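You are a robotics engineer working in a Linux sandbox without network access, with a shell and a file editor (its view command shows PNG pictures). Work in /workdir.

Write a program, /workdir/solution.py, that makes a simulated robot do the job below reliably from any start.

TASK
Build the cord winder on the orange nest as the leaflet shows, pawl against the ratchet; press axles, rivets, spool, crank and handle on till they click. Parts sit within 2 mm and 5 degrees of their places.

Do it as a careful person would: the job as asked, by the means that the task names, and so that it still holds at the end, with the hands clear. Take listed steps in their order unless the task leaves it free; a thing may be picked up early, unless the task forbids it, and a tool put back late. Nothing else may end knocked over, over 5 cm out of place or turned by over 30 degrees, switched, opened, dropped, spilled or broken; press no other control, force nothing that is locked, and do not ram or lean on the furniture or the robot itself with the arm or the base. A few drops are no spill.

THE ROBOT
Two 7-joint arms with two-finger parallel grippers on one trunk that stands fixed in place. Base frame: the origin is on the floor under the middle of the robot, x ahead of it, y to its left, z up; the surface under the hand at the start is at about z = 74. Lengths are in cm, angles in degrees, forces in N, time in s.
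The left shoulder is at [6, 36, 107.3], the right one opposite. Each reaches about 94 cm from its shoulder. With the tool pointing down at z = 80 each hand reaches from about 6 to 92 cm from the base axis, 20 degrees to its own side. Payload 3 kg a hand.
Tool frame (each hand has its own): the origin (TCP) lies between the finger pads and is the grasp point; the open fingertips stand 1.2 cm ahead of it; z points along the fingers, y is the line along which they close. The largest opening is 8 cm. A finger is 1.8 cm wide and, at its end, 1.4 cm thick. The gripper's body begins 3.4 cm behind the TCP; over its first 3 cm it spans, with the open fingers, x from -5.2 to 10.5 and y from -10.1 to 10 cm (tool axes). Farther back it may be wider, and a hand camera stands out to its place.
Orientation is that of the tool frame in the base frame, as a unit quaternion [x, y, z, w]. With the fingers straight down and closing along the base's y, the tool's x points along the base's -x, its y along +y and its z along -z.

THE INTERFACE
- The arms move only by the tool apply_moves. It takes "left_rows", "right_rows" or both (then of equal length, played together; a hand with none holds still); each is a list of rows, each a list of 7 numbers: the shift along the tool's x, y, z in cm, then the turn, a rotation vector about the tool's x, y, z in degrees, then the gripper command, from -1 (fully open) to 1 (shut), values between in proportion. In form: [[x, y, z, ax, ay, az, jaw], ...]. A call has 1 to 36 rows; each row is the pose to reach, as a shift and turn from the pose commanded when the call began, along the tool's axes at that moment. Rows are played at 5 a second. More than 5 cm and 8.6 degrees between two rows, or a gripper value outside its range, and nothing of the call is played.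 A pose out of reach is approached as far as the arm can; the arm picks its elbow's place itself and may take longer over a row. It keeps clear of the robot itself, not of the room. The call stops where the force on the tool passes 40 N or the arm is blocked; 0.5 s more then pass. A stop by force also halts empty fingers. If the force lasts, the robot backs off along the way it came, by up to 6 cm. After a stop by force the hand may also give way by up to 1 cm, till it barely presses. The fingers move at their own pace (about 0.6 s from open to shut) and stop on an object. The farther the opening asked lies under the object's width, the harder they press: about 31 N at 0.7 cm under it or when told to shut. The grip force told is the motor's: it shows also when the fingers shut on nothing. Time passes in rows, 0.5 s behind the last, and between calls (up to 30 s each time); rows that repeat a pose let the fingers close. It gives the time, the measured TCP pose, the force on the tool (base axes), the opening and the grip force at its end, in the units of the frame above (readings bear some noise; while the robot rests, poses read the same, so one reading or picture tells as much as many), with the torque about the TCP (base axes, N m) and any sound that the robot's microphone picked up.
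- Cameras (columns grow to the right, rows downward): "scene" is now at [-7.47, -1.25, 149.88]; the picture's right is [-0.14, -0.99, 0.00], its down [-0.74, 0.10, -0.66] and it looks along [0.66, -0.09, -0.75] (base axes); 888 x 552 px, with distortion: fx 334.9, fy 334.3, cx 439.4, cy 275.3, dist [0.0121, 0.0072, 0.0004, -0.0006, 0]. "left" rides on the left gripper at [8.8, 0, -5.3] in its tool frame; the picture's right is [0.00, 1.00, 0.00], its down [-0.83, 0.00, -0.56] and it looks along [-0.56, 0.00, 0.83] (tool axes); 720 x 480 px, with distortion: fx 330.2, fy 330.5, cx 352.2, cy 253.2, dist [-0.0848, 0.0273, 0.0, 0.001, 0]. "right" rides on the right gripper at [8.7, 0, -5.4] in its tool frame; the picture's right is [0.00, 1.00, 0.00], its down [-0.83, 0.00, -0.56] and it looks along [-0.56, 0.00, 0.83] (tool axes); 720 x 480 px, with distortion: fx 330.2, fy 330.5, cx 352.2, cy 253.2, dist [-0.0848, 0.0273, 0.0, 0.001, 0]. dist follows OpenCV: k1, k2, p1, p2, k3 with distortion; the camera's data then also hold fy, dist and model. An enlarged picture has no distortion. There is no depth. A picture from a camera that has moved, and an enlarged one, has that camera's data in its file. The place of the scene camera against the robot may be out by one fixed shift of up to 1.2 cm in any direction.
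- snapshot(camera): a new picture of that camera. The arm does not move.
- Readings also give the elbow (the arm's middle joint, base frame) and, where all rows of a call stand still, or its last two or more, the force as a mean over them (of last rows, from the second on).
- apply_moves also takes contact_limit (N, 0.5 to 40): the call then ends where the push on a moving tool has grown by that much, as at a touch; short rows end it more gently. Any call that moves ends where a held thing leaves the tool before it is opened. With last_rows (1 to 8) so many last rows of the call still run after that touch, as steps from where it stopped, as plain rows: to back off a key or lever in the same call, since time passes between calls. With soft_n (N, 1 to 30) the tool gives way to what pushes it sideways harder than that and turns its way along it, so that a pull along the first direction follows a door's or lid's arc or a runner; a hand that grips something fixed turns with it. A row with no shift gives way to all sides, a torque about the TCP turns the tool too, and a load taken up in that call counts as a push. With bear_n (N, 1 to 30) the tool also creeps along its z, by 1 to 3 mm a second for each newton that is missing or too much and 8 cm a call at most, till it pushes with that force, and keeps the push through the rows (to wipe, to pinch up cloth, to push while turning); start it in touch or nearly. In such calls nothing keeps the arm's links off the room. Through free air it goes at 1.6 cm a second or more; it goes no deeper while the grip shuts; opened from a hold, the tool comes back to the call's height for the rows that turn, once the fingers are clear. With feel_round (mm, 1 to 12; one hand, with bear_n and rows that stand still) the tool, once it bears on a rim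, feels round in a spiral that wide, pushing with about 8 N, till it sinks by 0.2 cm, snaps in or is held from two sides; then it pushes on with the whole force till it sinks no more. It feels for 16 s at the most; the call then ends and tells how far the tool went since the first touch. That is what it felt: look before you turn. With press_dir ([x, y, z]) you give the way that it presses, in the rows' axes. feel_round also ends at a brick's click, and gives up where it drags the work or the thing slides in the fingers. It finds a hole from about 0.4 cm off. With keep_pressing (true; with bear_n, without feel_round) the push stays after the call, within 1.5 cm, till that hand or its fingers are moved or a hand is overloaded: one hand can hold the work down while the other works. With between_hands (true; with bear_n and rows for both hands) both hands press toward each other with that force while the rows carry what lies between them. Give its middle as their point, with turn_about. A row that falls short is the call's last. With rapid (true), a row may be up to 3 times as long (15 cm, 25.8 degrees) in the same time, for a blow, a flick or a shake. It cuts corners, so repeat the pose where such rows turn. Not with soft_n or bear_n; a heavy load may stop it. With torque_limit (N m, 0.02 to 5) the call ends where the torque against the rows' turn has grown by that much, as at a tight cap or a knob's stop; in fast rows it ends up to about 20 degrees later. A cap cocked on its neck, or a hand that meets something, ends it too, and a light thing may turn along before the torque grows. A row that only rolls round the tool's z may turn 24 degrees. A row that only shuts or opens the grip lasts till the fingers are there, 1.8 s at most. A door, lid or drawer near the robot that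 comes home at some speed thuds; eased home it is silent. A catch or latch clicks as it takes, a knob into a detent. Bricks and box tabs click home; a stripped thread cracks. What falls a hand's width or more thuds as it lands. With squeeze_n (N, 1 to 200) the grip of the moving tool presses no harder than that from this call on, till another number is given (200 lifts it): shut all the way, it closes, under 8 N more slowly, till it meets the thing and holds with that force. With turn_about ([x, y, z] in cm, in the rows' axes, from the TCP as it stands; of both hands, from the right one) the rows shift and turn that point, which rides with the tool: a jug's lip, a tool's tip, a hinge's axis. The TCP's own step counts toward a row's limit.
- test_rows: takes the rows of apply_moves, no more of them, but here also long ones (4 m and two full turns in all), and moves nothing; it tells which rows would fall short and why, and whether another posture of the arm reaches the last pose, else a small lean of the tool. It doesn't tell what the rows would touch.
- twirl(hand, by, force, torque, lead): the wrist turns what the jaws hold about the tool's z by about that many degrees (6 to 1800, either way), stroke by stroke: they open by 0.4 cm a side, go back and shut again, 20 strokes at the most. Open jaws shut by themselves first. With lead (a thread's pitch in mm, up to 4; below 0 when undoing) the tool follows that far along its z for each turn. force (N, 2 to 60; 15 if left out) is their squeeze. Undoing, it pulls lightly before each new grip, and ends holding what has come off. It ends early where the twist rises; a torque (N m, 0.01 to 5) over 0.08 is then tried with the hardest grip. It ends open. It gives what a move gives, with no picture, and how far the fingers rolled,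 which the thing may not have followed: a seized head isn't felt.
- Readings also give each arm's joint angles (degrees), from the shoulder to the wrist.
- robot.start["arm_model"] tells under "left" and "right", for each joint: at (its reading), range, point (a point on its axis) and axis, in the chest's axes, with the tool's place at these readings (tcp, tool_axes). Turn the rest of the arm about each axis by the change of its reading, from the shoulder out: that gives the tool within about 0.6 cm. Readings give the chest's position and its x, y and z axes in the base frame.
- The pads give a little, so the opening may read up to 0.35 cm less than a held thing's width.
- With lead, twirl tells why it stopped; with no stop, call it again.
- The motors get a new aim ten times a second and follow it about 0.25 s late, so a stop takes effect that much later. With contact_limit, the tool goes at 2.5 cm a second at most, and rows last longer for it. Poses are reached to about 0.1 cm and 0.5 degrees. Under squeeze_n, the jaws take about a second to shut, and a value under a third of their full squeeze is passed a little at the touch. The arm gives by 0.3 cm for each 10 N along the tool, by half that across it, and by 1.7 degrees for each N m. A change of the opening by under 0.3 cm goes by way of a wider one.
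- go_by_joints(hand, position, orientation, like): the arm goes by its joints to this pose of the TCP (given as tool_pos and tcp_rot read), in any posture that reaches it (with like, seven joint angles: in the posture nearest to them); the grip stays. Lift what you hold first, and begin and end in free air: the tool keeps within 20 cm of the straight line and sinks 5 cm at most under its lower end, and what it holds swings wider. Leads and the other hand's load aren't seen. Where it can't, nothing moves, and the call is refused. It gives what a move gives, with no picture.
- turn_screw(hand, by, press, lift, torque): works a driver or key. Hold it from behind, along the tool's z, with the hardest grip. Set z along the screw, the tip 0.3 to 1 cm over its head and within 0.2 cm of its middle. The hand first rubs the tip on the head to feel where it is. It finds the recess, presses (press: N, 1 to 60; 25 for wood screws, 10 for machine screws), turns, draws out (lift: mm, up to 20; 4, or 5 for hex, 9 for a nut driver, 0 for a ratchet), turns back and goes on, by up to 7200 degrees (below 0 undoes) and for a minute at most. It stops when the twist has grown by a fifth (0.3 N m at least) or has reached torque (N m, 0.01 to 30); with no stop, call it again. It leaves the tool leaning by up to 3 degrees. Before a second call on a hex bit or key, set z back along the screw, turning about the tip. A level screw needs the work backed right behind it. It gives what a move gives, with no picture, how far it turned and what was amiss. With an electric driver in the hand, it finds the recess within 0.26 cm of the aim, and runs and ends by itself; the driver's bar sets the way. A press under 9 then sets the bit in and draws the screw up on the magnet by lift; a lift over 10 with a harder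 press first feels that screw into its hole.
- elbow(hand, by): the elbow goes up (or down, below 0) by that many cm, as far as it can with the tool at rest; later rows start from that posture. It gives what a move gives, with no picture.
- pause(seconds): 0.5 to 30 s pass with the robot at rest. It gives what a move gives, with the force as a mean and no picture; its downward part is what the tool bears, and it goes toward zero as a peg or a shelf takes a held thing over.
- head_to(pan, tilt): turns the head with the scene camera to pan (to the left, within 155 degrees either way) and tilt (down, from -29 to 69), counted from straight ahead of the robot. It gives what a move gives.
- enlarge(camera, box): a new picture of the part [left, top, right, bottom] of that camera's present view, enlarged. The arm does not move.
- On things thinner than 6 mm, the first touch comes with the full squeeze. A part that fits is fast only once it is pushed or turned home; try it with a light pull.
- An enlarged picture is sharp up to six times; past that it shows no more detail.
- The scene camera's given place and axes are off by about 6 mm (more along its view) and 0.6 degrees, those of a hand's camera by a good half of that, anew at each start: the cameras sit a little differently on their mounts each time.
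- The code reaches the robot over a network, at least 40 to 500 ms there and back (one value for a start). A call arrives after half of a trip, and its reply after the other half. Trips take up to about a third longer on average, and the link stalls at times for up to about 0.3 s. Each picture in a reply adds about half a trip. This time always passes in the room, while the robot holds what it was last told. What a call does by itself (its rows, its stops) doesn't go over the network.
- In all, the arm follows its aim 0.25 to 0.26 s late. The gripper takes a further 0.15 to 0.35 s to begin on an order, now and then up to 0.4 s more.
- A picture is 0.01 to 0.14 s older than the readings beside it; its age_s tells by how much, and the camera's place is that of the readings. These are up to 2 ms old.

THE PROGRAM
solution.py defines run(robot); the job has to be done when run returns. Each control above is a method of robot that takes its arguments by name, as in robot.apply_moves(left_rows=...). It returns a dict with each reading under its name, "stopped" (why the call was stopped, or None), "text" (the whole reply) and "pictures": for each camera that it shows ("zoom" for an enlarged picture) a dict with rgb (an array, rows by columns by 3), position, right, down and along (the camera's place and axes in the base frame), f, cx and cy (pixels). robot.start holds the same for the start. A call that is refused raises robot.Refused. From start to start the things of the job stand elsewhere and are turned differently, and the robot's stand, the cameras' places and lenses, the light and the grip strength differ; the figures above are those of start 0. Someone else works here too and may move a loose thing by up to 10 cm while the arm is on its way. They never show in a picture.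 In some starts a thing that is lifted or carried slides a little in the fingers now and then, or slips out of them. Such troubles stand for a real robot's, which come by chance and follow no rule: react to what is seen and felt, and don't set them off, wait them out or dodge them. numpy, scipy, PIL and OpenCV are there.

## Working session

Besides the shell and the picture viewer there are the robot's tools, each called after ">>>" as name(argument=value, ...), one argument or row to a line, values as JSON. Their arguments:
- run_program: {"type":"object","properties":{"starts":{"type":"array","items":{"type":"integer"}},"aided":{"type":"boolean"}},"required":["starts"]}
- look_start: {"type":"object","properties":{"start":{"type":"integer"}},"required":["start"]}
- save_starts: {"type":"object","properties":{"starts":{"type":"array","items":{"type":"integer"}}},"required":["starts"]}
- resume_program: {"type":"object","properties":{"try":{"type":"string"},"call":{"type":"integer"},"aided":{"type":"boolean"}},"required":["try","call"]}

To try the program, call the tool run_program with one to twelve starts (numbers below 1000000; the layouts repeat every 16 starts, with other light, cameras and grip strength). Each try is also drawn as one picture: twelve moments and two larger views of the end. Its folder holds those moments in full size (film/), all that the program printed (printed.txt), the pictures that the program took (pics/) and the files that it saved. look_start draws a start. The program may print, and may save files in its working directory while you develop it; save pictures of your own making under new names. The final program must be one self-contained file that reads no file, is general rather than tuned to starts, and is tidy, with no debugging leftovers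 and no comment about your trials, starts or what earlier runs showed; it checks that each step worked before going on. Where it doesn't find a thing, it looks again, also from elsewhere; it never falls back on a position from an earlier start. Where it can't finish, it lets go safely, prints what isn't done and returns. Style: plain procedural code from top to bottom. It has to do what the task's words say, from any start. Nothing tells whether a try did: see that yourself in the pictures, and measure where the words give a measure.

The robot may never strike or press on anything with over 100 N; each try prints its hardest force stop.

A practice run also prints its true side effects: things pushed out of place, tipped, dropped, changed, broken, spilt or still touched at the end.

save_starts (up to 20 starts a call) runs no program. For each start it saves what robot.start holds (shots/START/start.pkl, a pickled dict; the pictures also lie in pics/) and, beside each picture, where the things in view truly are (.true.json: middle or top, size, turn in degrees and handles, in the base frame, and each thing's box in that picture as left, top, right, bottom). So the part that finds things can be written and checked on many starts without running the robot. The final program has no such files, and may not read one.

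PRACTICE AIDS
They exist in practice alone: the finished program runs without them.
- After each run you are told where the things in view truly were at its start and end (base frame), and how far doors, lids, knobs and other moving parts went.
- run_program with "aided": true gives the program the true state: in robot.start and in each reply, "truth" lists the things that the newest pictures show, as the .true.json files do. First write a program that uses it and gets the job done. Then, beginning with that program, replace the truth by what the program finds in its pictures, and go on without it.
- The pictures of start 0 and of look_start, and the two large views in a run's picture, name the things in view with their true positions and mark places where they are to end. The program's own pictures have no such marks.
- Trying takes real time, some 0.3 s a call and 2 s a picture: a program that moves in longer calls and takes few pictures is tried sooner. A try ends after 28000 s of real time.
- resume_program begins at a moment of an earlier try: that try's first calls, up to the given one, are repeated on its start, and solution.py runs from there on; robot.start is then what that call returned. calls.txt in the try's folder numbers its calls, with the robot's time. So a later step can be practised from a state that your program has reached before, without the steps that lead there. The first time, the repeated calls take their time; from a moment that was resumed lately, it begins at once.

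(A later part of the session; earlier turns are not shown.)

```bash
cd /workdir && sed -n 1,45p src/15_shapes.py && cat src/20_calib.py src/30_see.py src/33_room.py
```

```text
# ---------------------------------------------------------------- shapes, as lists of convex pieces

def lathe(*profile, at=(0, 0), sides=32):
    """A convex round piece from (radius, height) pairs."""
    angles = np.arange(sides) * 2 * np.pi / sides
    return np.vstack([np.c_[at[0] + r * np.cos(angles), at[1] + r * np.sin(angles), np.full(sides, z)]
                      for r, z in profile])


def rod(radius, low, high, at=(0, 0), sides=32):
    return lathe((radius, low), (radius, high), at=at, sides=sides)


def prism(corners, low, high):
    return np.array([[x, y, z] for z in (low, high) for x, y in corners], float)


def block(xs, ys, zs):
    return np.array([[x, y, z] for x in xs for y in ys for z in zs], float)


def teeth(count, phase, tooth):
    return [apply(spin(phase + 360 * k / count), tooth) for k in range(count)]


def cog(pitch_radius, low, high):
    flank = [(-0.2, 0.11), (0, 0.1), (0.13, 0.04)]
    return np.vstack([prism([(pitch_radius + r, side * w) for r, w in flank for side in (-1, 1)], low + 0.1, high - 0.1),
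                      prism([(pitch_radius - 0.2, 0), (pitch_radius + 0.11, 0)], low, high)])


def shell(high):
    """The outline of the case and of its cover."""
    return np.vstack([rod(r, 0, high, (side * (8 - r), end * (2.9 - r)), 16)
                      for side, r in ((-1, 1.1), (1, 0.3)) for end in (-1, 1)])


def skin(pieces, spacing):
    """Points spread over the faces of convex pieces."""
    points = []
    for piece in pieces:
        for a, b, c in piece[ConvexHull(piece).simplices]:
            count = int(np.ceil(max(map(np.linalg.norm, (b - a, c - a, c - b))) / spacing * 1.3))


# ---------------------------------------------------------------- the nest and the cameras' mounts

def orange(rgb):
    hue, saturation, value = cv2.split(cv2.cvtColor(rgb, cv2.COLOR_RGB2HSV))
    return (hue >= 4) & (hue <= 16) & (saturation > 90) & (value > 70)


def nest_in(view):
    """The rough frame of the nest in a picture, x along it to the right, or None."""
    frame = shift(62, 0, W["table"] + PLATE)
    rgb, seen, points = top_view(view, frame, (32, 45), 0.2)
    mask = cv2.morphologyEx((orange(rgb) & seen).astype(np.uint8), cv2.MORPH_OPEN, np.ones((5, 5)))
    mask = cv2.morphologyEx(mask, cv2.MORPH_CLOSE, np.ones((7, 7)))
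    best = None
    for contour in cv2.findContours(mask, cv2.RETR_EXTERNAL, cv2.CHAIN_APPROX_SIMPLE)[0]:
        middle, size, angle = cv2.minAreaRect(contour)
        if size[0] < size[1]:
            size, angle = size[::-1], angle + 90
        misfit = abs(size[0] * 0.2 - 20) + abs(size[1] * 0.2 - 9.8) + 5 * (1 - cv2.contourArea(contour) * 0.04 / 196)
        if misfit < 5 and (best is None or misfit < best[0]):
            best = misfit, frame @ shift(points[0, 0] + [middle[0] * 0.2, middle[1] * 0.2, 0]) \
                @ spin(wrap(angle + 90, 180) - 90)


def find_nest():
    for hand in SIDE:
        park(hand)
    nest = nest_in(shoot("scene"))
    for hand, y in (("right", -10), ("left", 10), ("right", -30), ("left", 30)):
        if nest is None:
            nest = nest_in(look(hand, tool_frame([52, y, W["table"] + 32])))
            park(hand)
    if nest is None:
        raise Trouble("the orange nest is not to be seen")
    return nest


def screw_in(view, point, reach):
    """The pixel of the middle of the nest's screw near a point, or None."""
    cell = 0.025
    rgb, seen, points = top_view(view, shift(point), (reach + 0.5, reach + 0.5), cell)
    radius = np.hypot(*np.meshgrid(np.arange(-20, 21) * cell, np.arange(-20, 21) * cell))
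    washer = np.clip((0.3 - radius) / 0.04 + 0.5, 0, 1) - 0.8 * np.clip((0.11 - radius) / 0.04 + 0.5, 0, 1)
    match = cv2.matchTemplate(rgb[..., 2].astype(np.float32), washer.astype(np.float32), cv2.TM_CCOEFF_NORMED)
    _, score, _, (x, y) = cv2.minMaxLoc(match[1:-1, 1:-1])
    near = match[y:y + 3, x:x + 3]
    if score < 0.75 or near.max() > score or not seen[y:y + 42, x:x + 42].all():
        return None
    fine = [(a - c) / (2 * (a - 2 * b + c)) * cell for a, b, c in (near[1], near[:, 1])]
    return project(view, point + points[y + 21, x + 21] + [*fine, 0])


def calibrate(nest):
    """Looks at the nest's screws from many sides, and so finds the nest and the cameras' true mounts."""
    views, guesses = [], [nest]
    for hand in SIDE:
        own = []
        for yaw, pitch, aside, over in ((0, 20, 0, 6), (-50, 8, 0, 6), (0, -12, 0, 6), (0, 0, 10, 18), (0, 0, -10, 0),
                                        (50, 0, 0, 6), (100, 12, 0, 6), (160, 25, 0, 6), (180, 0, 10, 20)):
            for lean in (pitch, pitch + 8, pitch - 8, pitch + 16, pitch - 16):
                T = viewpoint(nest[:3, 3] + [0, aside * SIDE[hand], 0], 29, -yaw * SIDE[hand], lean, over)
                if reachable(hand, T, 2):
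                    own.append(look(hand, T, nest[:3, 3], 12))
                    guesses += [guess for guess in [nest_in(own[-1])] if guess is not None]
                    nest = shift(np.median([guess[:3, 3] for guess in guesses], 0)) \
                        @ spin(np.median([heading(guess) for guess in guesses]))
                    break
        park(hand)
        terms = np.vstack([np.c_[np.eye(3), view["given"][:3, :3]] for view in own] + [np.eye(3, 6) * 0.05])
        gaps = np.r_[np.ravel([view["tcp"] - view["given"][:3, 3] for view in own]), np.zeros(3)]
        found = np.linalg.lstsq(terms, gaps, rcond=None)[0]
        lens = LENS.copy()
        lens[:3, 3] = -LENS[:3, :3] @ found[3:]
        W["camera"][hand].update(shift=found[:3], lens=lens)
        views += own
    return fit_mounts(nest, views)


def fit_mounts(nest, views):
    def take(values):
        for hand, own in zip(SIDE, values[:12].reshape(2, 6)):
            W["camera"][hand]["error"] = shift(own[:3]) @ turn(own[3:])
        return shift(values[12:15]) @ nest @ spin(values[15])

    def misses(values):
        screws = apply(take(values), SCREWS)
        gaps = [(project(correct(view), screws[k]) - pixel) * 30 / view["f"] for view, k, pixel in sightings]
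        return np.r_[np.ravel(gaps) / 0.012, values[:12] / 0.5, values[14] / 0.5]

    values = np.zeros(16)
    for reach, slack in ((2.0, 20), (0.4, 2)):
        screws = apply(take(values), SCREWS)
        sightings = [(view, k, screw_in(correct(view), screws[k], reach)) for view in views for k in range(4)]
        sightings = [sighting for sighting in sightings if sighting[2] is not None]
        if any(sum(view["camera"] == hand for view, _, _ in sightings) < 8 for hand in SIDE):
            raise Trouble("the nest's screws are not to be seen")
        for scale in (slack, 2):
            values = least_squares(misses, values, loss="soft_l1", f_scale=scale).x
        log("calib", len(sightings), "rms mm", np.round(np.sqrt(np.mean(misses(values)[:-13] ** 2)) * 0.12, 3), np.round(values, 3))  #DBG
    return take(values)


# ---------------------------------------------------------------- telling parts from the bench

UNKNOWN, TABLE, TRAY, TRAY_SIDE, ORANGE, BUILT = range(6)


def ramp(value, middle, width):
    return np.clip((value - middle) / width, -1, 1)


def paint(image, view, pieces, frame, value, grow=0):
    """Fills the outlines of convex pieces in an image."""
    into_camera = inverse(view["T"]) @ frame
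    for piece in pieces:
        local = apply(into_camera, piece)
        if local[:, 2].max() > 0.5:
            pixels = local[:, :2] / np.maximum(local[:, 2:], 0.5) * view["f"] + view["centre"]
            hull = cv2.convexHull(np.round(np.clip(pixels, -3e4, 3e4) * 16).astype(np.int32))
            cv2.fillConvexPoly(image, hull, value, shift=4)
            if grow:
                cv2.polylines(image, [hull], True, value, 2 * grow + 1, shift=4)
    return image


def patch(view, point, radius, size):
    """A picture turned toward a point and cut down to its surroundings."""
    T = view["T"].copy()
    T[:3, :3] = swing(T[:3, 2], point - T[:3, 3])[:3, :3] @ T[:3, :3]
    cell = 2 * radius / size
    out = dict(view, T=T, f=np.linalg.norm(point - T[:3, 3]) / cell, centre=np.full(2, (size - 1) / 2), cell=cell)
    pixels = project(view, T[:3, 3] + rays(out, np.stack(np.meshgrid(np.arange(size), np.arange(size)), -1)))
    out["grain"] = max(1.0, out["f"] / view["f"])
    rgb = view["rgb"] if out["f"] > 0.6 * view["f"] else cv2.GaussianBlur(view["rgb"], (0, 0), 0.4 * view["f"] / out["f"])
    out["rgb"], out["seen"] = sample(rgb, pixels), in_picture(view, pixels)
    if "change" in view:
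        out["change"] = sample(view["change"], pixels)
    return out


def backdrop(view, colour=None, but=None):
    """What each pixel would show without the parts sought, which pixels are hidden, and which show parts of a colour."""
    nest, shape = W["nest"], view["rgb"].shape[:2]
    grow = int(round(view.get("grain", 1) + 0.03 / view.get("cell", 0.1)))
    labels = np.zeros(shape, np.uint8)
    front = -27
    paint(labels, view, [block((x, x + 10.6), (y, y + (34 - front) / 6), [-PLATE])
                         for x in np.arange(-53, 50, 10.5) for y in np.linspace(front, 34, 7)[:-1]], nest, TABLE)
    paint(labels, view, W.get("leaflet", []) + [block((-70, -44), (22, 40), (-PLATE, 0))], nest, UNKNOWN, grow)
    plates = [(NEST, ORANGE, ORANGE)] + [(tray, TRAY_SIDE, TRAY) for tray in TRAYS]
    for plate, side, top in sorted(plates, key=lambda p: -np.linalg.norm(apply(nest, p[0].mean(0)) - view["T"][:3, 3])):
        paint(labels, view, [plate], nest, TRAY_SIDE if top == TRAY else UNKNOWN, grow)
        inset = plate - np.sign(plate - plate.mean(0)) * np.array([1, 1, 0]) * (0.12 + grow * view.get("cell", 0.1))
        paint(labels, view, [inset[inset[:, 2] == 0] if top == TRAY else inset], nest, top)
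    paint(labels, view, PINS + MARKS, nest, UNKNOWN, grow)
    hidden = np.uint8(~view["seen"]) if "seen" in view else np.zeros(shape, np.uint8)
    paint(hidden, view, OTHER_KIT + W.get("leaflet", []), nest, 1, grow)
    for (frame, opening), body in zip(view["hands"], ([], BODY)):
        paint(hidden, view, fingers(FINGER[0], opening), frame, 1, grow - 1)
        paint(hidden, view, [side for piece in FINGER[1:] for side in fingers(piece, opening)] + body, frame, 1, grow + 2)
    alike = np.zeros(shape, np.uint8)
    for part in sorted(W["parts"], key=lambda part: "seat" in part):
        if part is not but and part["pose"] is not None:
            pieces = TOOTHED.get(part["kind"], SHAPE[part["kind"]])
            paint(labels, view, pieces, part["pose"], BUILT if "seat" in part else UNKNOWN, grow + 1)
            if COLOUR[part["kind"]] == colour:
                paint(alike, view, pieces, part["pose"], 1, grow + 1)
    return labels, hidden > 0, alike > 0


def local_mean(values, weights, view, radius):
    """The weighted mean of the values within about that many cm of each pixel."""
    step = max(1, int(radius / view.get("cell", 0.1) / 4))
    small = [cv2.resize(np.float32(a), None, fx=1 / step, fy=1 / step, interpolation=cv2.INTER_AREA)
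             for a in (values * weights, weights)]
    top, bottom = (cv2.GaussianBlur(a, (0, 0), 4) + 0.01 * a.mean() for a in small)
    return cv2.resize(top / (bottom + 1e-9), values.shape[::-1])


def likeness(view, colour, but=None):
    """Adds to a picture how much each pixel speaks for a part of a colour (1) or against it (-1)."""
    labels, hidden, alike = backdrop(view, colour, but)
    red, green, blue = cv2.split(cv2.GaussianBlur(view["rgb"], (0, 0), 0.6) * np.float32(W["camera"][view["camera"]]["white"]))
    bright = np.maximum(np.maximum(red, green), blue)
    norm = bright + 10
    teal, warm, lemon = ((green + blue) / 2 - red) / norm, (red - green) / norm, (green - blue) / norm
    maps = {"blue": np.minimum(ramp(0.45 * np.minimum(warm, 0) - lemon, 0.13, 0.05), ramp(bright, 35, 15)),
            "green": np.minimum(ramp(lemon, 0.12, 0.06), ramp(-warm, 0.14, 0.06)),
            "yellow": np.minimum(ramp(lemon - 0.45 * np.maximum(warm, 0), 0.16, 0.08), ramp(warm, -0.1, 0.05)),
            "red": np.minimum(ramp(warm, 0.27, 0.1), ramp(0.2 * warm - lemon, 0.0, 0.04))}
    coloured = np.max(list(maps.values()), 0)
    bare = (labels == TABLE) & ~hidden & (coloured < 0) & (teal > 0.06)
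    usual = local_mean(teal, bare, view, 2.5)
    usual = local_mean(teal, bare & (teal > 0.8 * usual), view, 2.0) + 1e-3
    grey = (labels == TRAY) & ~hidden & (coloured < 0)
    shade = local_mean(bright, grey, view, 2.5)
    shade = bright / (local_mean(bright, grey & (abs(bright - shade) < 0.25 * shade), view, 2.0) + 1)
    dark = ramp(-bright / (local_mean(bright, bare, view, 2.0) + 1), -0.4, 0.12)
    plain = np.select([labels == TABLE, labels == TRAY, labels == ORANGE],
                      [np.maximum(ramp(-teal / usual, -0.55, 0.25), dark), np.maximum(ramp(-shade, -0.67, 0.2), ramp(shade, 1.3, 0.1)),
                       ramp(-warm, -0.16, 0.08)], np.minimum(ramp(-np.maximum(teal, warm), -0.2, 0.1), 0))
    ray = rays(view, np.stack(np.meshgrid(*map(np.arange, labels.shape[::-1])), -1))
    slant = np.hypot(ray[..., 0], ray[..., 1]) / abs(ray[..., 2])
    maps["plain"] = np.where((coloured > 0) | ((labels == TRAY) & (slant < 0.25) & (plain < 0)), 0, plain)
    maps["steel"] = np.where(bare, np.maximum(maps["plain"], 0.6 * ramp(-teal / usual, -0.8, 0.12)), maps["plain"])
    maps["spool"] = np.maximum(maps["red"], np.where(labels == TRAY, np.maximum(ramp(shade, 1.15, 0.2), -0.2), maps["plain"]))
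    maps["yellow"] = np.where(labels == ORANGE, np.maximum(maps["yellow"], ramp(lemon, 0.26, 0.08) * 0.5), maps["yellow"])
    wide = local_mean(teal, bare & (teal > 0.95 * local_mean(teal, bare, view, 6)), view, 5) + 1e-3
    maps["clear"] = np.where((labels == TABLE) & (coloured < 0) & (slant > 0.4), ramp(-teal / wide, -0.76, 0.15), 0)
    like, change = maps[colour], view.get("change", 0) * (labels == BUILT)
    if colour in ("blue", "green", "yellow", "red"):
        like = np.where(alike, np.minimum(like, change), like)
    elif "change" in view:
        like = np.where(labels == BUILT, change, like)
    view.update(like=np.float32(like * ~hidden), free=np.float32(~hidden), open=~hidden & (labels != TRAY) & (labels != ORANGE))


def mark_change(view, before):
    """Adds to a picture how much each pixel differs from an earlier picture taken at the same place."""
    height, width = view["rgb"].shape[:2]
    pixels = np.stack(np.meshgrid(np.arange(width), np.arange(height)), -1)
    earlier = sample(before["rgb"], project(before, on_plane(view, pixels, W["nest"][2, 3] + 2)))
    now, then = (np.log(cv2.GaussianBlur(np.float32(rgb), (0, 0), 0.8) + 20) for rgb in (view["rgb"], earlier))
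    then += np.median((now - then)[::4, ::4], (0, 1))
    near = np.ones((5, 5), np.uint8)
    gaps = now - np.clip(now, cv2.erode(then, near), cv2.dilate(then, near))
    view["change"] = np.float32(ramp(abs(gaps).max(-1), 0.22, 0.12))


def set_white(views):
    """Takes the trays as grey for each hand's camera."""
    for hand in SIDE:
        greys = np.vstack([view["rgb"][(backdrop(view)[0] == TRAY) & (view["rgb"].max(-1) < 250)][::20]
                           for view in views if view["camera"] == hand])
        grey = np.median(greys / (greys.mean(1, keepdims=True) + 1), 0)
        W["camera"][hand]["white"] = grey.mean() / grey


def find_leaflet(views):
    """The leaflet as a sloping board, in the frame of the nest."""
    frame, votes, counts = W["nest"] @ shift(0, 25, -PLATE), 0, 0
    for view in views:
        rgb, seen, points = top_view(view, frame, (36, 8), 0.2)
        red, green, blue = cv2.split(rgb * np.float32(W["camera"][view["camera"]]["white"]))
        seen &= project(view, apply(frame, points))[..., 1] < 330
        votes, counts = votes + seen * ((green + blue) / 2 - red < 0.1 * (blue + 10)), counts + seen
    evidence = np.where(counts > 0, np.where(votes > 0.9 * counts, 1.0, -1.0), 0)
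    x, y = points[0, :, 0], points[:, 0, 1]
    best = (-1e9,)
    for slope in np.arange(-0.2, 0.201, 0.01):
        for foot in np.arange(-5, 4, 0.1):
            behind = y[:, None] - foot - slope * x
            columns = (evidence * ((behind > 0) & (behind < 2))).sum(0) - (evidence * ((behind < 0) & (behind > -1))).sum(0)
            sums = np.convolve(columns, np.ones(210), "valid")
            best = max(best, (sums.max(), slope, foot, x[sums.argmax()] + 21))
    _, slope, foot, middle = best
    board = shift(middle, 25 + foot + slope * middle, -PLATE) @ spin(np.degrees(np.arctan(slope)))
    W["board"] = W["nest"] @ board @ turn([-LEAFLET_LEAN, 0, 0])
    W["leaflet"] = [apply(board @ turn([-LEAFLET_LEAN, 0, 0]), block((x, x + 11), (-0.2, 1), (0, 9))) for x in (-22, -11, 0, 11)] \
        + [apply(board, block((x, x + 11), (-0.6, 12), [0])) for x in (-22, -11, 0, 11)]


# ---------------------------------------------------------------- room to move in

def cells(points):
    """Where points lie in the maps of the bench, which have cells of 1 mm."""
    index = np.clip(((points[..., :2] - [19.95, -75.05]) * 10).astype(np.int32), 0, [999, 1499])
    return index[..., 0], index[..., 1]


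def map_ground():
    """The heights of the table and of all that is fixed; the bench ends on the right."""
    nest, ground = W["nest"], np.full((1000, 1500), W["table"], np.float32)
    for piece in [NEST, *TRAYS, *OTHER_KIT, *PINS]:
        corners = apply(nest, piece)
        cv2.fillConvexPoly(ground, cv2.convexHull(np.stack(cells(corners)[::-1], -1)), corners[:, 2].max())
    x, y = 20 + np.arange(1000)[:, None] / 10, np.arange(1500) / 10 - 75
    normal, foot = W["board"][:3, 1], W["board"][:3, 3]
    slope = foot[2] - ((x - foot[0] + 0.5) * normal[0] + (y - foot[1]) * normal[1]) / normal[2]
    W["ground"] = np.float32(np.where(y < nest[1, 3] - 57, 200, np.maximum(ground, np.minimum(slope, W["table"] + 32))))


def relief(but=None, margins=(0.1, 0.2, 0.4, 0.8, 1.5), but_kind=None):
    """The heights of everything on the bench, widened by each of the margins."""
    heights = W["ground"].copy()
    for part in W["parts"]:
        if part is not but and part["kind"] != but_kind and part["pose"] is not None and "hand" not in part:
            points = apply(part["pose"], SKIN[part["kind"]])
            np.maximum.at(heights, cells(points), points[:, 2])
    return {margin: cv2.dilate(heights, cv2.getStructuringElement(cv2.MORPH_ELLIPSE, (int(20 * margin) + 1,) * 2))
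            for margin in margins}


def headroom(points, heights):
    return (points[..., 2] - heights[cells(points)]).min(-1)


def bulk(hand):
    """Points on a gripper and on what it holds, in the frame of the tool."""
    part = held(hand)
    load = [apply(inverse(part["grip"]), SKIN[part["kind"]][::7])] if part else []
    return np.vstack([gripper_skin(width_of(hand))] + load)


def gap_between(points, others):
    return min(cKDTree(others).query(points, distance_upper_bound=6)[0].min(), 6)


def way_is_free(hand, A, B, room):
    """Whether the way by the joints from A to B passes over everything and clear of the other hand."""
    start, end = posture(hand, A, 3), posture(hand, B, 3)
    if start is None or end is None:
        return False
    stations = [start] + route(hand, start, end)
    way = np.vstack([np.linspace(a, b, 3 + int(np.abs(b - a).max() / 6)) for a, b in zip(stations, stations[1:])])
    own, other = bulk(hand)[::2], apply(tool(OTHER[hand]), bulk(OTHER[hand])[::2])
    points = np.vstack([apply(arm_frames(hand, joints)[0], own) for joints in way])
    return headroom(points, room[1.5]) > (2 if held(hand) else 1.2) and gap_between(points, other) > 1.5


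def go(hand, T, room=None):
    """Takes a tool to a pose in free air, over whatever is in the way."""
    room, here = room or relief(), W["aim"][hand]
    for rise in (0, 2, 4, 6, 9, 12, 16, 22, 30):
        height = min(here[2, 3], T[2, 3]) + rise
        A, B = (shift(0, 0, max(height - end[2, 3], 0)) @ end for end in (here, T))
        if way_is_free(hand, A, B, room):
            if A[2, 3] > here[2, 3] + 0.05:
                move(hand, A)
            travel(hand, B)
            if B[2, 3] > T[2, 3] + 0.05:
                travel(hand, T)
            return
    raise Trouble("the hand finds no free way")


def hover(hand, T, room):
    """Takes a tool to the lowest pose over a given one at which it is still clear of everything."""
    T = T.copy()
    while headroom(apply(T, bulk(hand)), room[1.5]) < 2.3 and T[2, 3] < W["table"] + 40:
        T[2, 3] += 0.3
    park(OTHER[hand], go)
    go(hand, T, room)
    return T


def set_jaws(hand, opening, **options):
    """Opens or shuts a gripper where it is."""
    if opening != W["opening"][hand]:
        play(hand, [W["aim"][hand]] * 2, [opening] * 2, **options)
```

```bash
cd /workdir && cat src/35_fit.py src/37_inspect.py src/40_survey.py
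```

```text
# ---------------------------------------------------------------- fitting shapes to pictures

FLAT = np.eye(6)[[0, 1, 5]]
LEVEL = np.eye(6)[[0, 1, 2, 5]]
FINE = (0.15, 0.1, 0.07, 0.05)
SIGHT_STEPS = 0.15 * np.arange(1, 13)[:, None] ** 1.4


def concealed(view, points):
    """Which points lie behind known things, as a camera sees them."""
    sight = view["T"][:3, 3] - points
    lines = points[:, None] + (sight / np.linalg.norm(sight, axis=1)[:, None])[:, None] * SIGHT_STEPS
    return (view["heights"][cells(lines)] > np.maximum(lines[..., 2], W["table"]) + 0.1).any(1)


def outline(view, pieces, pose, count):
    """Points on the visible outline of a shape, with their pixels and outward normals, and the shape's mask."""
    into_camera = inverse(view["T"]) @ pose
    mask, starts, ends = np.zeros(view["rgb"].shape[:2], np.uint8), [], []
    for piece in pieces:
        local = apply(into_camera, piece)
        pixels = local[:, :2] / local[:, 2:] * view["f"] + view["centre"]
        order = cv2.convexHull(np.float32(pixels), returnPoints=False)[:, 0]
        cv2.fillConvexPoly(mask, np.int32(np.round(pixels[order] * 16)), 1, shift=4)
        starts.append(local[order])
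        ends.append(local[np.r_[order[1:], order[0]]])
    starts, ends = np.vstack(starts), np.vstack(ends)
    runs = ends[:, :2] / ends[:, 2:] - starts[:, :2] / starts[:, 2:]
    lengths = np.linalg.norm(runs, axis=1) + 1e-12
    along = np.interp((np.arange(count) + 0.5) / count * lengths.sum(), np.r_[0, np.cumsum(lengths)], np.arange(len(runs) + 1))
    edge = along.astype(int)
    local = starts[edge] + (ends - starts)[edge] * (along - edge)[:, None]
    normals = runs[edge, ::-1] * [1, -1] / lengths[edge, None]
    pixels = local[:, :2] / local[:, 2:] * view["f"] + view["centre"]
    points = apply(view["T"], local)
    keep_these = (sample(mask, pixels + 2 * normals) == 0) & in_picture(view, pixels, 2) & ~concealed(view, points)
    return points[keep_these], pixels[keep_these], normals[keep_these], mask


def edge_offsets(view, pixels, normals, reach, sharp):
    """How far out from each outline point the picture shows the part's edge, in pixels, and how clearly."""
    span, width = int(np.ceil(reach / view["cell"])), max(2, int(round(min(reach, 0.22) / view["cell"])))
    lines = pixels[:, None] + normals[:, None] * (np.arange(-span - width, span + width) + 0.5)[:, None]
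    sums = np.pad(np.cumsum(sample(view["like"], lines, cv2.BORDER_CONSTANT), 1), ((0, 0), (1, 0))) / width
    inner, outer = sums[:, width:-width] - sums[:, :-2 * width], sums[:, 2 * width:] - sums[:, width:-width]
    response = np.sqrt(np.clip(inner + 0.05, 0, 1) * np.clip(0.05 - outer, 0, 1)) - 0.05
    if sharp:
        colours = sample(view["smooth"], lines)
        steps = np.linalg.norm(np.diff(colours, axis=1), axis=2)[:, width - 1:2 * span + width] * view["grain"]
        free = sample(view["free"], lines[:, width - 1:2 * span + width], cv2.BORDER_CONSTANT) > 0.99
        response = (0.6 * np.maximum(response, 0) + 0.4 + 0.1 * (inner - outer)) * steps / (steps + 0.4) * free
    offsets = np.arange(-span, span + 1)
    response = np.maximum(response, 0) * np.exp(-0.5 * (offsets / span) ** 2)
    best = np.clip(response.argmax(1), 1, 2 * span - 1)
    before, peak, after = (response[np.arange(len(best)), best + k] for k in (-1, 0, 1))
    return offsets[best] + np.clip((before - after) / (2 * (before - 2 * peak + after) - 1e-9), -1, 1), peak


def fit(kind, pose, views, reaches, freedom=np.eye(6), sharp=False, pieces=None):
    """Moves a pose till the shape's outline lies on the part's edges; freedom spans the shifts and turns allowed."""
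    pieces = pieces or SHAPE[kind]
    for reach in reaches:
        pivot, slopes, gaps, weights = apply(pose, MIDDLE[kind]), [], [], []
        for view in views:
            points, pixels, normals, _ = outline(view, pieces, pose, 100 + 25 * int(SIZE[kind]) + 12 * len(pieces))
            if len(points):
                offsets, clear = edge_offsets(view, pixels, normals, reach, sharp)
                depth = (points - view["T"][:3, 3]) @ view["T"][:3, 2]
                outward = np.c_[normals, -(normals * (pixels - view["centre"])).sum(1) / view["f"]] @ view["T"][:3, :3].T
                slopes.append(np.c_[outward, np.cross(points - pivot, outward) / SIZE[kind]] @ freedom.T)
                gaps.append(offsets * depth / view["f"])
                weights.append(clear)
        if not slopes:
            break
        slopes, gaps, weights = np.vstack(slopes), np.concatenate(gaps), np.concatenate(weights)
        step = np.zeros(len(freedom))
        for _ in range(3):
            trust = weights / (1 + ((gaps - slopes @ step) / (0.3 * reach)) ** 2)
            step = np.linalg.solve((slopes.T * trust) @ slopes + 0.3 * np.eye(len(step)), (slopes.T * trust) @ gaps)
        step = step @ freedom
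        pose = shift(pivot + step[:3]) @ turn(np.degrees(step[3:] / SIZE[kind])) @ shift(-pivot) @ pose
    return pose


def agreement(kind, pose, views, pieces=None):
    """How well a shape at a pose covers what looks like the part, and nothing else (0 to 1)."""
    body = apply(pose, SKIN[kind][::1 + len(SKIN[kind]) // 300])
    hits = misses = 1e-9
    for view in views:
        mask = paint(np.zeros(view["like"].shape, np.uint8), view, pieces or SHAPE[kind], pose, 1)
        near = cv2.dilate(mask, np.ones((2 * int(0.7 / view["cell"]) + 1,) * 2, np.uint8)) > mask
        inside = view["like"][mask > 0]
        against = np.maximum(-inside, 0).sum() - len(inside) * concealed(view, body).mean()
        hits += np.maximum(inside, 0).sum() * view["cell"] ** 2
        misses += (max(against, 0) + np.maximum(view["like"][near], 0).sum() + 0.05 * len(inside)) * view["cell"] ** 2
    return hits / (hits + misses)


def crispness(kind, pose, views):
    """How much of a shape's outline lies on sharp edges in the pictures (0 to 1)."""
    total, count = 0, 1e-9
    for view in views:
        _, pixels, normals, _ = outline(view, SHAPE[kind], pose, 200)
        if len(pixels):
            lines = pixels[:, None] + normals[:, None] * np.arange(-4.5, 5)[:, None] * max(1, 0.02 / view["cell"])
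            steps = np.linalg.norm(np.diff(sample(view["smooth"], lines), axis=1), axis=2)
            steps = np.maximum(steps[:, 3:6].max(1) - 0.7 * np.minimum(steps[:, 0], steps[:, -1]), 0)
            free = sample(view["free"], lines, cv2.BORDER_CONSTANT).min(1) > 0.99
            rarity = free / ((normals @ normals.T) ** 8).sum(1)
            total, count = total + rarity @ (steps ** 2 / (steps ** 2 + 0.15 ** 2)), count + rarity.sum()
    return total / count


def merit(kind, pose, views):
    return (agreement(kind, pose, views) + crispness(kind, pose, views)) / 2 - 0.3 * max(implausibility(kind, pose) - 0.1, 0)


def patches(kind, point, views, cell, slack=1.2, but=None):
    """The surroundings of a point in some pictures, prepared for the fit of a part."""
    radius = SIZE[kind] + slack + 0.6
    out = [patch(view, point, radius, int(2 * radius / cell)) for view in views]
    heights = relief(but, [0.1], "cover")[0.1]
    for view in out:
        likeness(view, COLOUR[kind], but)
        view["heights"] = heights
        view["smooth"] = cv2.GaussianBlur(np.sqrt(np.float32(view["rgb"])), (0, 0), 0.8 * view["grain"])
    return out


def attitudes(kind):
    """The ways in which a part may lie, as turns."""
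    spins = [0] if kind in ROUND else range(0, 360, 30)
    out = [spin(angle) for angle in spins]
    if kind in ("case", "cover"):
        return [spin(angle) for angle in range(0, 360, 10)]
    if kind != "spacer":
        out += [spin(angle) @ turn([180, 0, 0]) for angle in spins]
    if kind in ROUND:
        tilts = {"axle": (65, 95), "blue": (30, 65, 120), "yellow": (30, 70, 110), "green": (30, 65)}.get(kind, (35, 90))
        return out + [spin(angle) @ turn([tilt, 0, 0]) for tilt in tilts for angle in range(0, 360, 30 if tilt > 40 else 60)]
    arm = spin(-24 if kind == "pawl" else 180)
    return out + [spin(angle) @ turn(tip) @ arm for tip in ([0, 90, 0], [0, -90, 0], [-24, 0, 0]) for angle in spins]


def level_under(point):
    """The height of the table or the plate under a point."""
    x, y, _ = apply(inverse(W["nest"]), point)
    on_plate = any(p[0, 0] < x < p[-1, 0] and p[0, 1] < y < p[-1, 1] for p in (NEST, *TRAYS, OTHER_KIT[0]))
    return W["table"] + PLATE * on_plate


def implausibility(kind, pose):
    """How far a pose sinks into the bench or floats over it, in cm."""
    points = apply(inverse(W["nest"]) @ pose, SKIN[kind])
    gaps = points[:, 2] + PLATE
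    for piece in (NEST, *TRAYS, OTHER_KIT[0], *PINS):
        inset = np.array([0.1, 0.1, 0]) * (len(piece) > 8)
        outside = np.maximum(piece.min(0) + inset - points, points - piece.max(0) + inset)
        gaps = np.minimum(gaps, outside.max(1))
    return max(-gaps.min(), min(gaps.min(), 0.5))


def settled(kind, pose):
    """The nearest pose in which a part rests on a level surface, on a face that lies under its middle."""
    middle, corners = apply(pose, MIDDLE[kind]), np.vstack(SHAPE[kind])
    faces = ConvexHull(apply(pose, corners) - middle).equations
    face = faces[np.argmin(faces[:, 3] / np.minimum(faces[:, 2], -1e-6))]
    pose = shift(middle) @ swing(face[:3], -UP) @ shift(-middle) @ pose
    return shift(0, 0, level_under(middle) - apply(pose, corners)[:, 2].min()) @ pose


def search(kind, point, views, tries=3, guess=None):
    """The likely poses of a part whose middle is near a point: one that stands upright, and some others."""
    def best(poses, count):
        return sorted(poses, key=lambda pose: -merit(kind, pose, views))[:count]

    poses = [shift(point) @ attitude @ shift(-MIDDLE[kind]) for attitude in attitudes(kind)]
    poses.sort(key=lambda pose: -agreement(kind, pose, views))
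    standing = [settled(kind, pose) for pose in poses if tilt_of(pose) < 1][:2 * tries]
    standing = best([fit(kind, fit(kind, pose, views, (0.8, 0.5), FLAT), views, (0.3, 0.2), FLAT, True) for pose in standing], 1)
    if kind in ("case", "cover"):
        return standing
    poses = best([fit(kind, pose, views, (0.7, 0.4), LEVEL) for pose in poses[:3 * tries]], tries) + [guess] * (guess is not None)
    return standing + [fit(kind, fit(kind, pose, views, (0.5, 0.3)), views, (0.3, 0.2, 0.15), sharp=True) for pose in poses]


def likeliest(kind, poses, views):
    """The merit and the pose of the best of some poses, of which the first stands upright."""
    merits = [merit(kind, pose, views) + 0.05 * (k == 0) for k, pose in enumerate(poses)]
    log("merits", kind, [(round(tilt_of(pose)), round(float(m), 2)) for pose, m in zip(poses, merits)])  #DBG
    return max(merits), poses[np.argmax(merits)]


# ---------------------------------------------------------------- close looks

def sight_lines(point, radius, eye):
    """Points on the lines from round a point toward a camera."""
    across = unit(np.cross(eye - point, UP + 0.01)) * radius
    return np.array([point + across * side + unit(eye - point) * length
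                     for side in (-1, 0, 1) for length in np.arange(radius + 0.3, 9, 0.3)])


def plan_views(hand, point, size, room):
    """Three tool poses from which a hand's camera sees a point well, from different sides."""
    offers, floor = [], W["table"] + 7
    for yaw in range(-165, 180, 15):
        for pitch, slant in ((0, 40), (14, 42), (-12, 30)):
            for distance in (16 + size, 19 + size, 23 + size):
                T = viewpoint(point, distance, yaw, pitch, slant - 34.2 - pitch)
                points = apply(T, gripper_skin(8)[::3])
                if points[:, 2].min() > floor and headroom(points, room[1.5]) > 2:
                    eye = (T @ LENS)[:3, 3]
                    lines = sight_lines(point, 0.5 * min(size, 2), eye)
                    blocked = (room[0.1][cells(lines)] > lines[:, 2]).reshape(3, -1).any(1).mean()
                    if reach_left(hand, T) > 1.5:
                        offers.append((T, eye - point, 0.8 * blocked + abs(slant - 40) / 80 + distance / 40))
                    break
    chosen, sides = [], []
    while offers and len(chosen) < 3:
        worth = [min([angle_between(side, other) for other in sides] + [65]) / 65 - cost for _, side, cost in offers]
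        T, side, _ = offers.pop(int(np.argmax(worth)))
        if posture(hand, T) is not None:
            chosen.append(T)
            sides.append(side)
    chosen.sort(key=lambda T: posture(hand, T)[6])
    rolls = [abs(posture(hand, T)[6] - joints_of(hand)[6]) for T in chosen]
    return chosen[::-1] if chosen and rolls[-1] < rolls[0] else chosen


def nearer_hand(point):
    return min(SIDE, key=lambda hand: np.linalg.norm(point - W["shoulder"][hand]))


def take_views(hand, stations, point, radius):
    """Enlarged pictures of the surroundings of a point from some tool poses."""
    if len(stations) < 2:
        raise Trouble("a place cannot be seen from near")
    park(OTHER[hand], go)
    room, views = relief(), []
    for T in stations:
        go(hand, T, room)
        set_jaws(hand, 8.0)
        wait()
        views.append(shoot(hand, point, radius))
    return views


def close_views(part):
    point, size = middle_of(part), SIZE[part["kind"]]
    hand = nearer_hand(point)
    return take_views(hand, plan_views(hand, point, size, relief(part)), point, size + 1.8)


def nest_views():
    """Pictures of the nest, always from the same places, that show what has changed since the last finished step."""
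    point = apply(W["nest"], [0, 0, 2.5])
    hand = nearer_hand(point)
    if "stations" not in W:
        W["stations"] = plan_views(hand, point, 6, relief())
    views = take_views(hand, W["stations"], point, 10)
    for view, before in zip(views, W.get("before", [])):
        mark_change(view, before)
    return views


def rings_seen(views, pose, rings, upward=1):
    """How clearly the pictures show round holes, given as (middle, radius), in a face of a part."""
    angles = np.arange(24) * np.pi / 12
    circle, steps = np.c_[np.cos(angles), np.sin(angles), 0 * angles], [0]
    for view in views:
        for middle, radius in rings:
            if angle_between(pose[:3, 2] * upward, view["T"][:3, 3] - apply(pose, middle)) < 62:
                inner, outer = (sample(view["smooth"], project(view, apply(pose, middle + circle * (radius + side))))
                                for side in (-0.12, 0.12))
                steps.append(np.linalg.norm(np.median(inner / (outer + 1e-3), 0) - 1))
    return np.sum(steps) / max(len(steps) - 1, 1)


def right_way_round(kind, pose, views):
    """Tells by its holes which way round a part lies whose outline is much the same both ways."""
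    if kind in ("case", "cover"):
        rings = [((*at, 0.95), 0.3) for at in BOSSES] if kind == "case" else [((*at, 2.7), r) for at, r in HOLES[:4]]
        log("ends", kind, [round(rings_seen(views, pose @ spin(angle), rings), 3) for angle in (0, 180)])  #DBG
        return max((pose, pose @ spin(180)), key=lambda way: rings_seen(views, way, rings))
    if kind not in BORE and kind != "spacer":
        return pose
    over = pose @ shift(0, 0, HEIGHT[kind]) @ turn([180, 0, 0])
    if kind == "spacer":
        return min((pose, over), key=tilt_of)
    bores = [rings_seen(views, way, [((0, 0, 0), BORE[kind])], -1) for way in (pose, over)]
    log("bores", kind, np.round(bores, 3), round(tilt_of(pose)))  #DBG
    if max(bores) > 0.15:
        return (pose, over)[np.argmax(bores)]
    return pose if 60 < tilt_of(pose) < 120 and max(bores) == 0 else min((pose, over), key=tilt_of)


def tooth_phase(kind, pose, views):
    """The pose of a gear, turned so that its teeth lie where the pictures show them."""
    shares = np.arange(6) / 6
    scores = [agreement(kind, pose @ spin(share * PITCH[kind]), views, TOOTHED[kind]) for share in shares]
    return pose @ spin(np.angle(np.exp(2j * np.pi * shares) @ scores) / (2 * np.pi) * PITCH[kind])


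def pinion_phase(pose, views):
    """The pose of the yellow gear, turned by whole ratchet teeth so that its pinion lies as the pictures show it."""
    angles, wave = np.arange(280) * 2 * np.pi / 280, 0
    ring = apply(pose, np.c_[1.03 * np.cos(angles), 1.03 * np.sin(angles), np.full(280, 1.28)])
    for view in views:
        hidden = paint(np.zeros(view["like"].shape, np.uint8), view, [rod(0.75, 1.3, 3.7)], pose, 1)
        shade = sample(view["smooth"], project(view, ring))[:, :2].sum(1)
        shade = shade - ndimage.uniform_filter1d(shade, 20, mode="wrap")
        wave += (np.clip(shade, -2, 2) * (sample(hidden, project(view, ring)) == 0)) @ np.exp(14j * (angles - np.pi / 2))
    return pose @ spin(max(np.arange(8) * PITCH["yellow"], key=lambda angle: np.real(wave * np.exp(-14j * np.radians(angle)))))


def fine_patches(part, point, views):
    return patches(part["kind"], point, views, 0.012 + 0.003 * SIZE[part["kind"]], 0.2, part)


def measure(part, views):
    """The pose of a part that lies near its last known place, and how well the worst picture agrees with it."""
    kind = part["kind"]
    rough = patches(kind, middle_of(part), views, 0.03 + 0.004 * SIZE[kind], but=part)
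    poses = search(kind, middle_of(part), rough, 4, part["pose"])
    fine = fine_patches(part, apply(likeliest(kind, poses, rough)[1], MIDDLE[kind]), views)
    poses = [fit(kind, pose, fine, FINE, np.eye(6) if k else LEVEL, True) for k, pose in enumerate(poses)]
    pose = likeliest(kind, poses, fine)[1]
    resting = fit(kind, settled(kind, pose), fine, FINE, FLAT, True)
    if abs(apply(resting, SKIN[kind]) - apply(pose, SKIN[kind]))[:, 2].max() < 0.25 and implausibility(kind, resting) < 0.1:
        pose = resting
    pose = right_way_round(kind, pose, fine)
    if kind in TOOTHED:
        pose = tooth_phase(kind, pose, fine)
    if kind == "yellow":
        pose = pinion_phase(pose, fine)
    part["fine"] = fine  #DBG
    return pose, min([merit(kind, pose, [view]) for view in fine if abs(view["like"]).mean() > 0.2], default=0)


# ---------------------------------------------------------------- finding the parts

def lumps(views):
    """The points of each lump that all pictures agree to be like a part, largest first."""
    cell, heights = 0.2, np.arange(0.25, 9.5 if "change" in views[0] else 4.3, 0.4)
    pros, cons = np.zeros((2, len(heights), 331, 501), np.float32)
    for view in views:
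        if view["like"].max() > 0:
            for layer, height in enumerate(heights):
                frame = W["nest"] @ shift(0, -3, height - PLATE)
                corners = np.float32([[0, 0], [500, 0], [0, 330], [500, 330]])
                toward = apply(inverse(view["T"]) @ frame, np.c_[corners[:3] * cell - [50, 33], np.zeros(3)])
                camera = np.array([[view["f"], 0, view["centre"][0]], [0, view["f"], view["centre"][1]], [0, 0, 1]])
                warp = camera @ np.c_[(toward[1] - toward[0]) / 500, (toward[2] - toward[0]) / 330, toward[0]]
                like = view["like"] if height > PLATE else view["like"] * view["open"]
                seen = cv2.warpPerspective(like, warp, (501, 331), flags=cv2.INTER_LINEAR | cv2.WARP_INVERSE_MAP)
                pros[layer] += np.maximum(seen, 0)
                cons[layer] += np.maximum(-seen, 0)
    labels = ndimage.label((pros > 1.5) & (pros > min(4, len(views) / 2) * cons), np.ones((3, 3, 3)))[0]
    found = []
    for index, box in enumerate(ndimage.find_objects(labels)):
        layers, rows, columns = (np.argwhere(labels[box] == index + 1) + [axis.start for axis in box]).T
        points = apply(W["nest"], np.c_[columns * cell - 50, rows * cell - 36, heights[layers] - PLATE])
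        if len(points) >= 6:
            found.append(points)
    return sorted(found, key=len, reverse=True)


def best_views(views, point, count=4):
    """The pictures that show a point best, from different sides."""
    chosen = []
    usable = [view for view in views if in_picture(view, project(view, point), 8)
              and sample(view["free"], project(view, point[None]))[0] > 0.5]

    def worth(view):
        ray = point - view["T"][:3, 3]
        apart = min([angle_between(ray, point - other["T"][:3, 3]) for other in chosen] + [45])
        return apart / 45 - np.linalg.norm(ray) / 40 - 0.5 * (angle_between(ray, -UP) < 15)

    while usable and len(chosen) < count:
        chosen.append(usable.pop(int(np.argmax([worth(view) for view in usable]))))
    return chosen


def lacking(kind):
    return [part for part in W["parts"] if part["kind"] == kind and part["pose"] is None]


def identify(views, kinds, colour):
    """Gives the lumps of one colour to those parts of some kinds that have no known place."""
    kinds = [kind for kind in kinds if lacking(kind)]
    if not kinds:
        return
    for view in views:
        likeness(view, colour)
    wanted, places = [part for kind in kinds for part in lacking(kind)], []
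    for points in lumps(views)[:sum(COUNT[kind] for kind in kinds) + 7]:
        point, volume = points.mean(0), len(points) * 0.016
        own, offers = best_views(views, point), {}
        for kind in kinds:
            least, most = VOLUME[kind]
            if least < volume < most and len(own) > 1:
                point[2] = level_under(point) + MIDDLE[kind][2] if kind in ("case", "cover") else points[:, 2].mean()
                near = patches(kind, point, own, 0.05 + 0.005 * SIZE[kind])
                offers[kind] = likeliest(kind, search(kind, point, near), near)
        if offers:
            kind = max(offers, key=lambda name: offers[name][0])
            places.append((offers[kind][0], apply(offers[kind][1], MIDDLE[kind]), offers))
    places.sort(key=lambda place: -place[0])
    places = [offers for k, (_, middle, offers) in enumerate(places)
              if all(np.linalg.norm(middle - other) > 1 for _, other, _ in places[:k])]
    gains = np.array([[max(offers.get(part["kind"], [0])[0] - 0.4, 0) for offers in places] for part in wanted])
    for row, column in zip(*linear_sum_assignment(gains, maximize=True)):
        if gains[row, column] > 0:
            wanted[row]["score"], wanted[row]["pose"] = places[column][wanted[row]["kind"]]


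def survey():
    """Pictures of the whole bench, from other places each time."""
    views, askew = [], (0, 1, -1)[W["searches"] % 3]
    for hand in SIDE:
        park(OTHER[hand])
        for ahead, aside, yaw, pitch in ((-20, 32, 0, 0), (-20, 10, 0, 0), (0, 10, 0, 0), (0, 32, 0, 0),
                                         (12, 32, 180, -12), (12, 10, 180, -12), (-6, 10, 180, -12), (-6, 32, 180, -12)):
            T = tool_frame(W["nest"][:3, 3] + [ahead - 3 * askew, aside * SIDE[hand], 22], (12 * askew - yaw) * SIDE[hand], pitch)
            while not reachable(hand, T, 2) and T[0, 3] > 40:
                T[0, 3] -= 1
            views.append(look(hand, T))
    return views


def find_parts(views):
    for kinds, colour in ((["blue"], "blue"), (["green"], "green"), (["yellow", "spacer"], "yellow"),
                          (["handle"], "red"), (["case"], "plain"), (["spool"], "spool"), (["cover"], "clear"),
                          (["crank", "pawl", "rivet", "axle"], "plain")):
        identify(views, kinds, colour)


VOLUME = {"case": (30, 400), "cover": (60, 900), "blue": (5, 80), "green": (4, 60), "yellow": (5, 60), "spacer": (0.09, 5),
          "spool": (10, 120), "handle": (1, 20), "crank": (1.5, 40), "pawl": (0.2, 9), "rivet": (0.09, 6), "axle": (0.09, 6)}
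```

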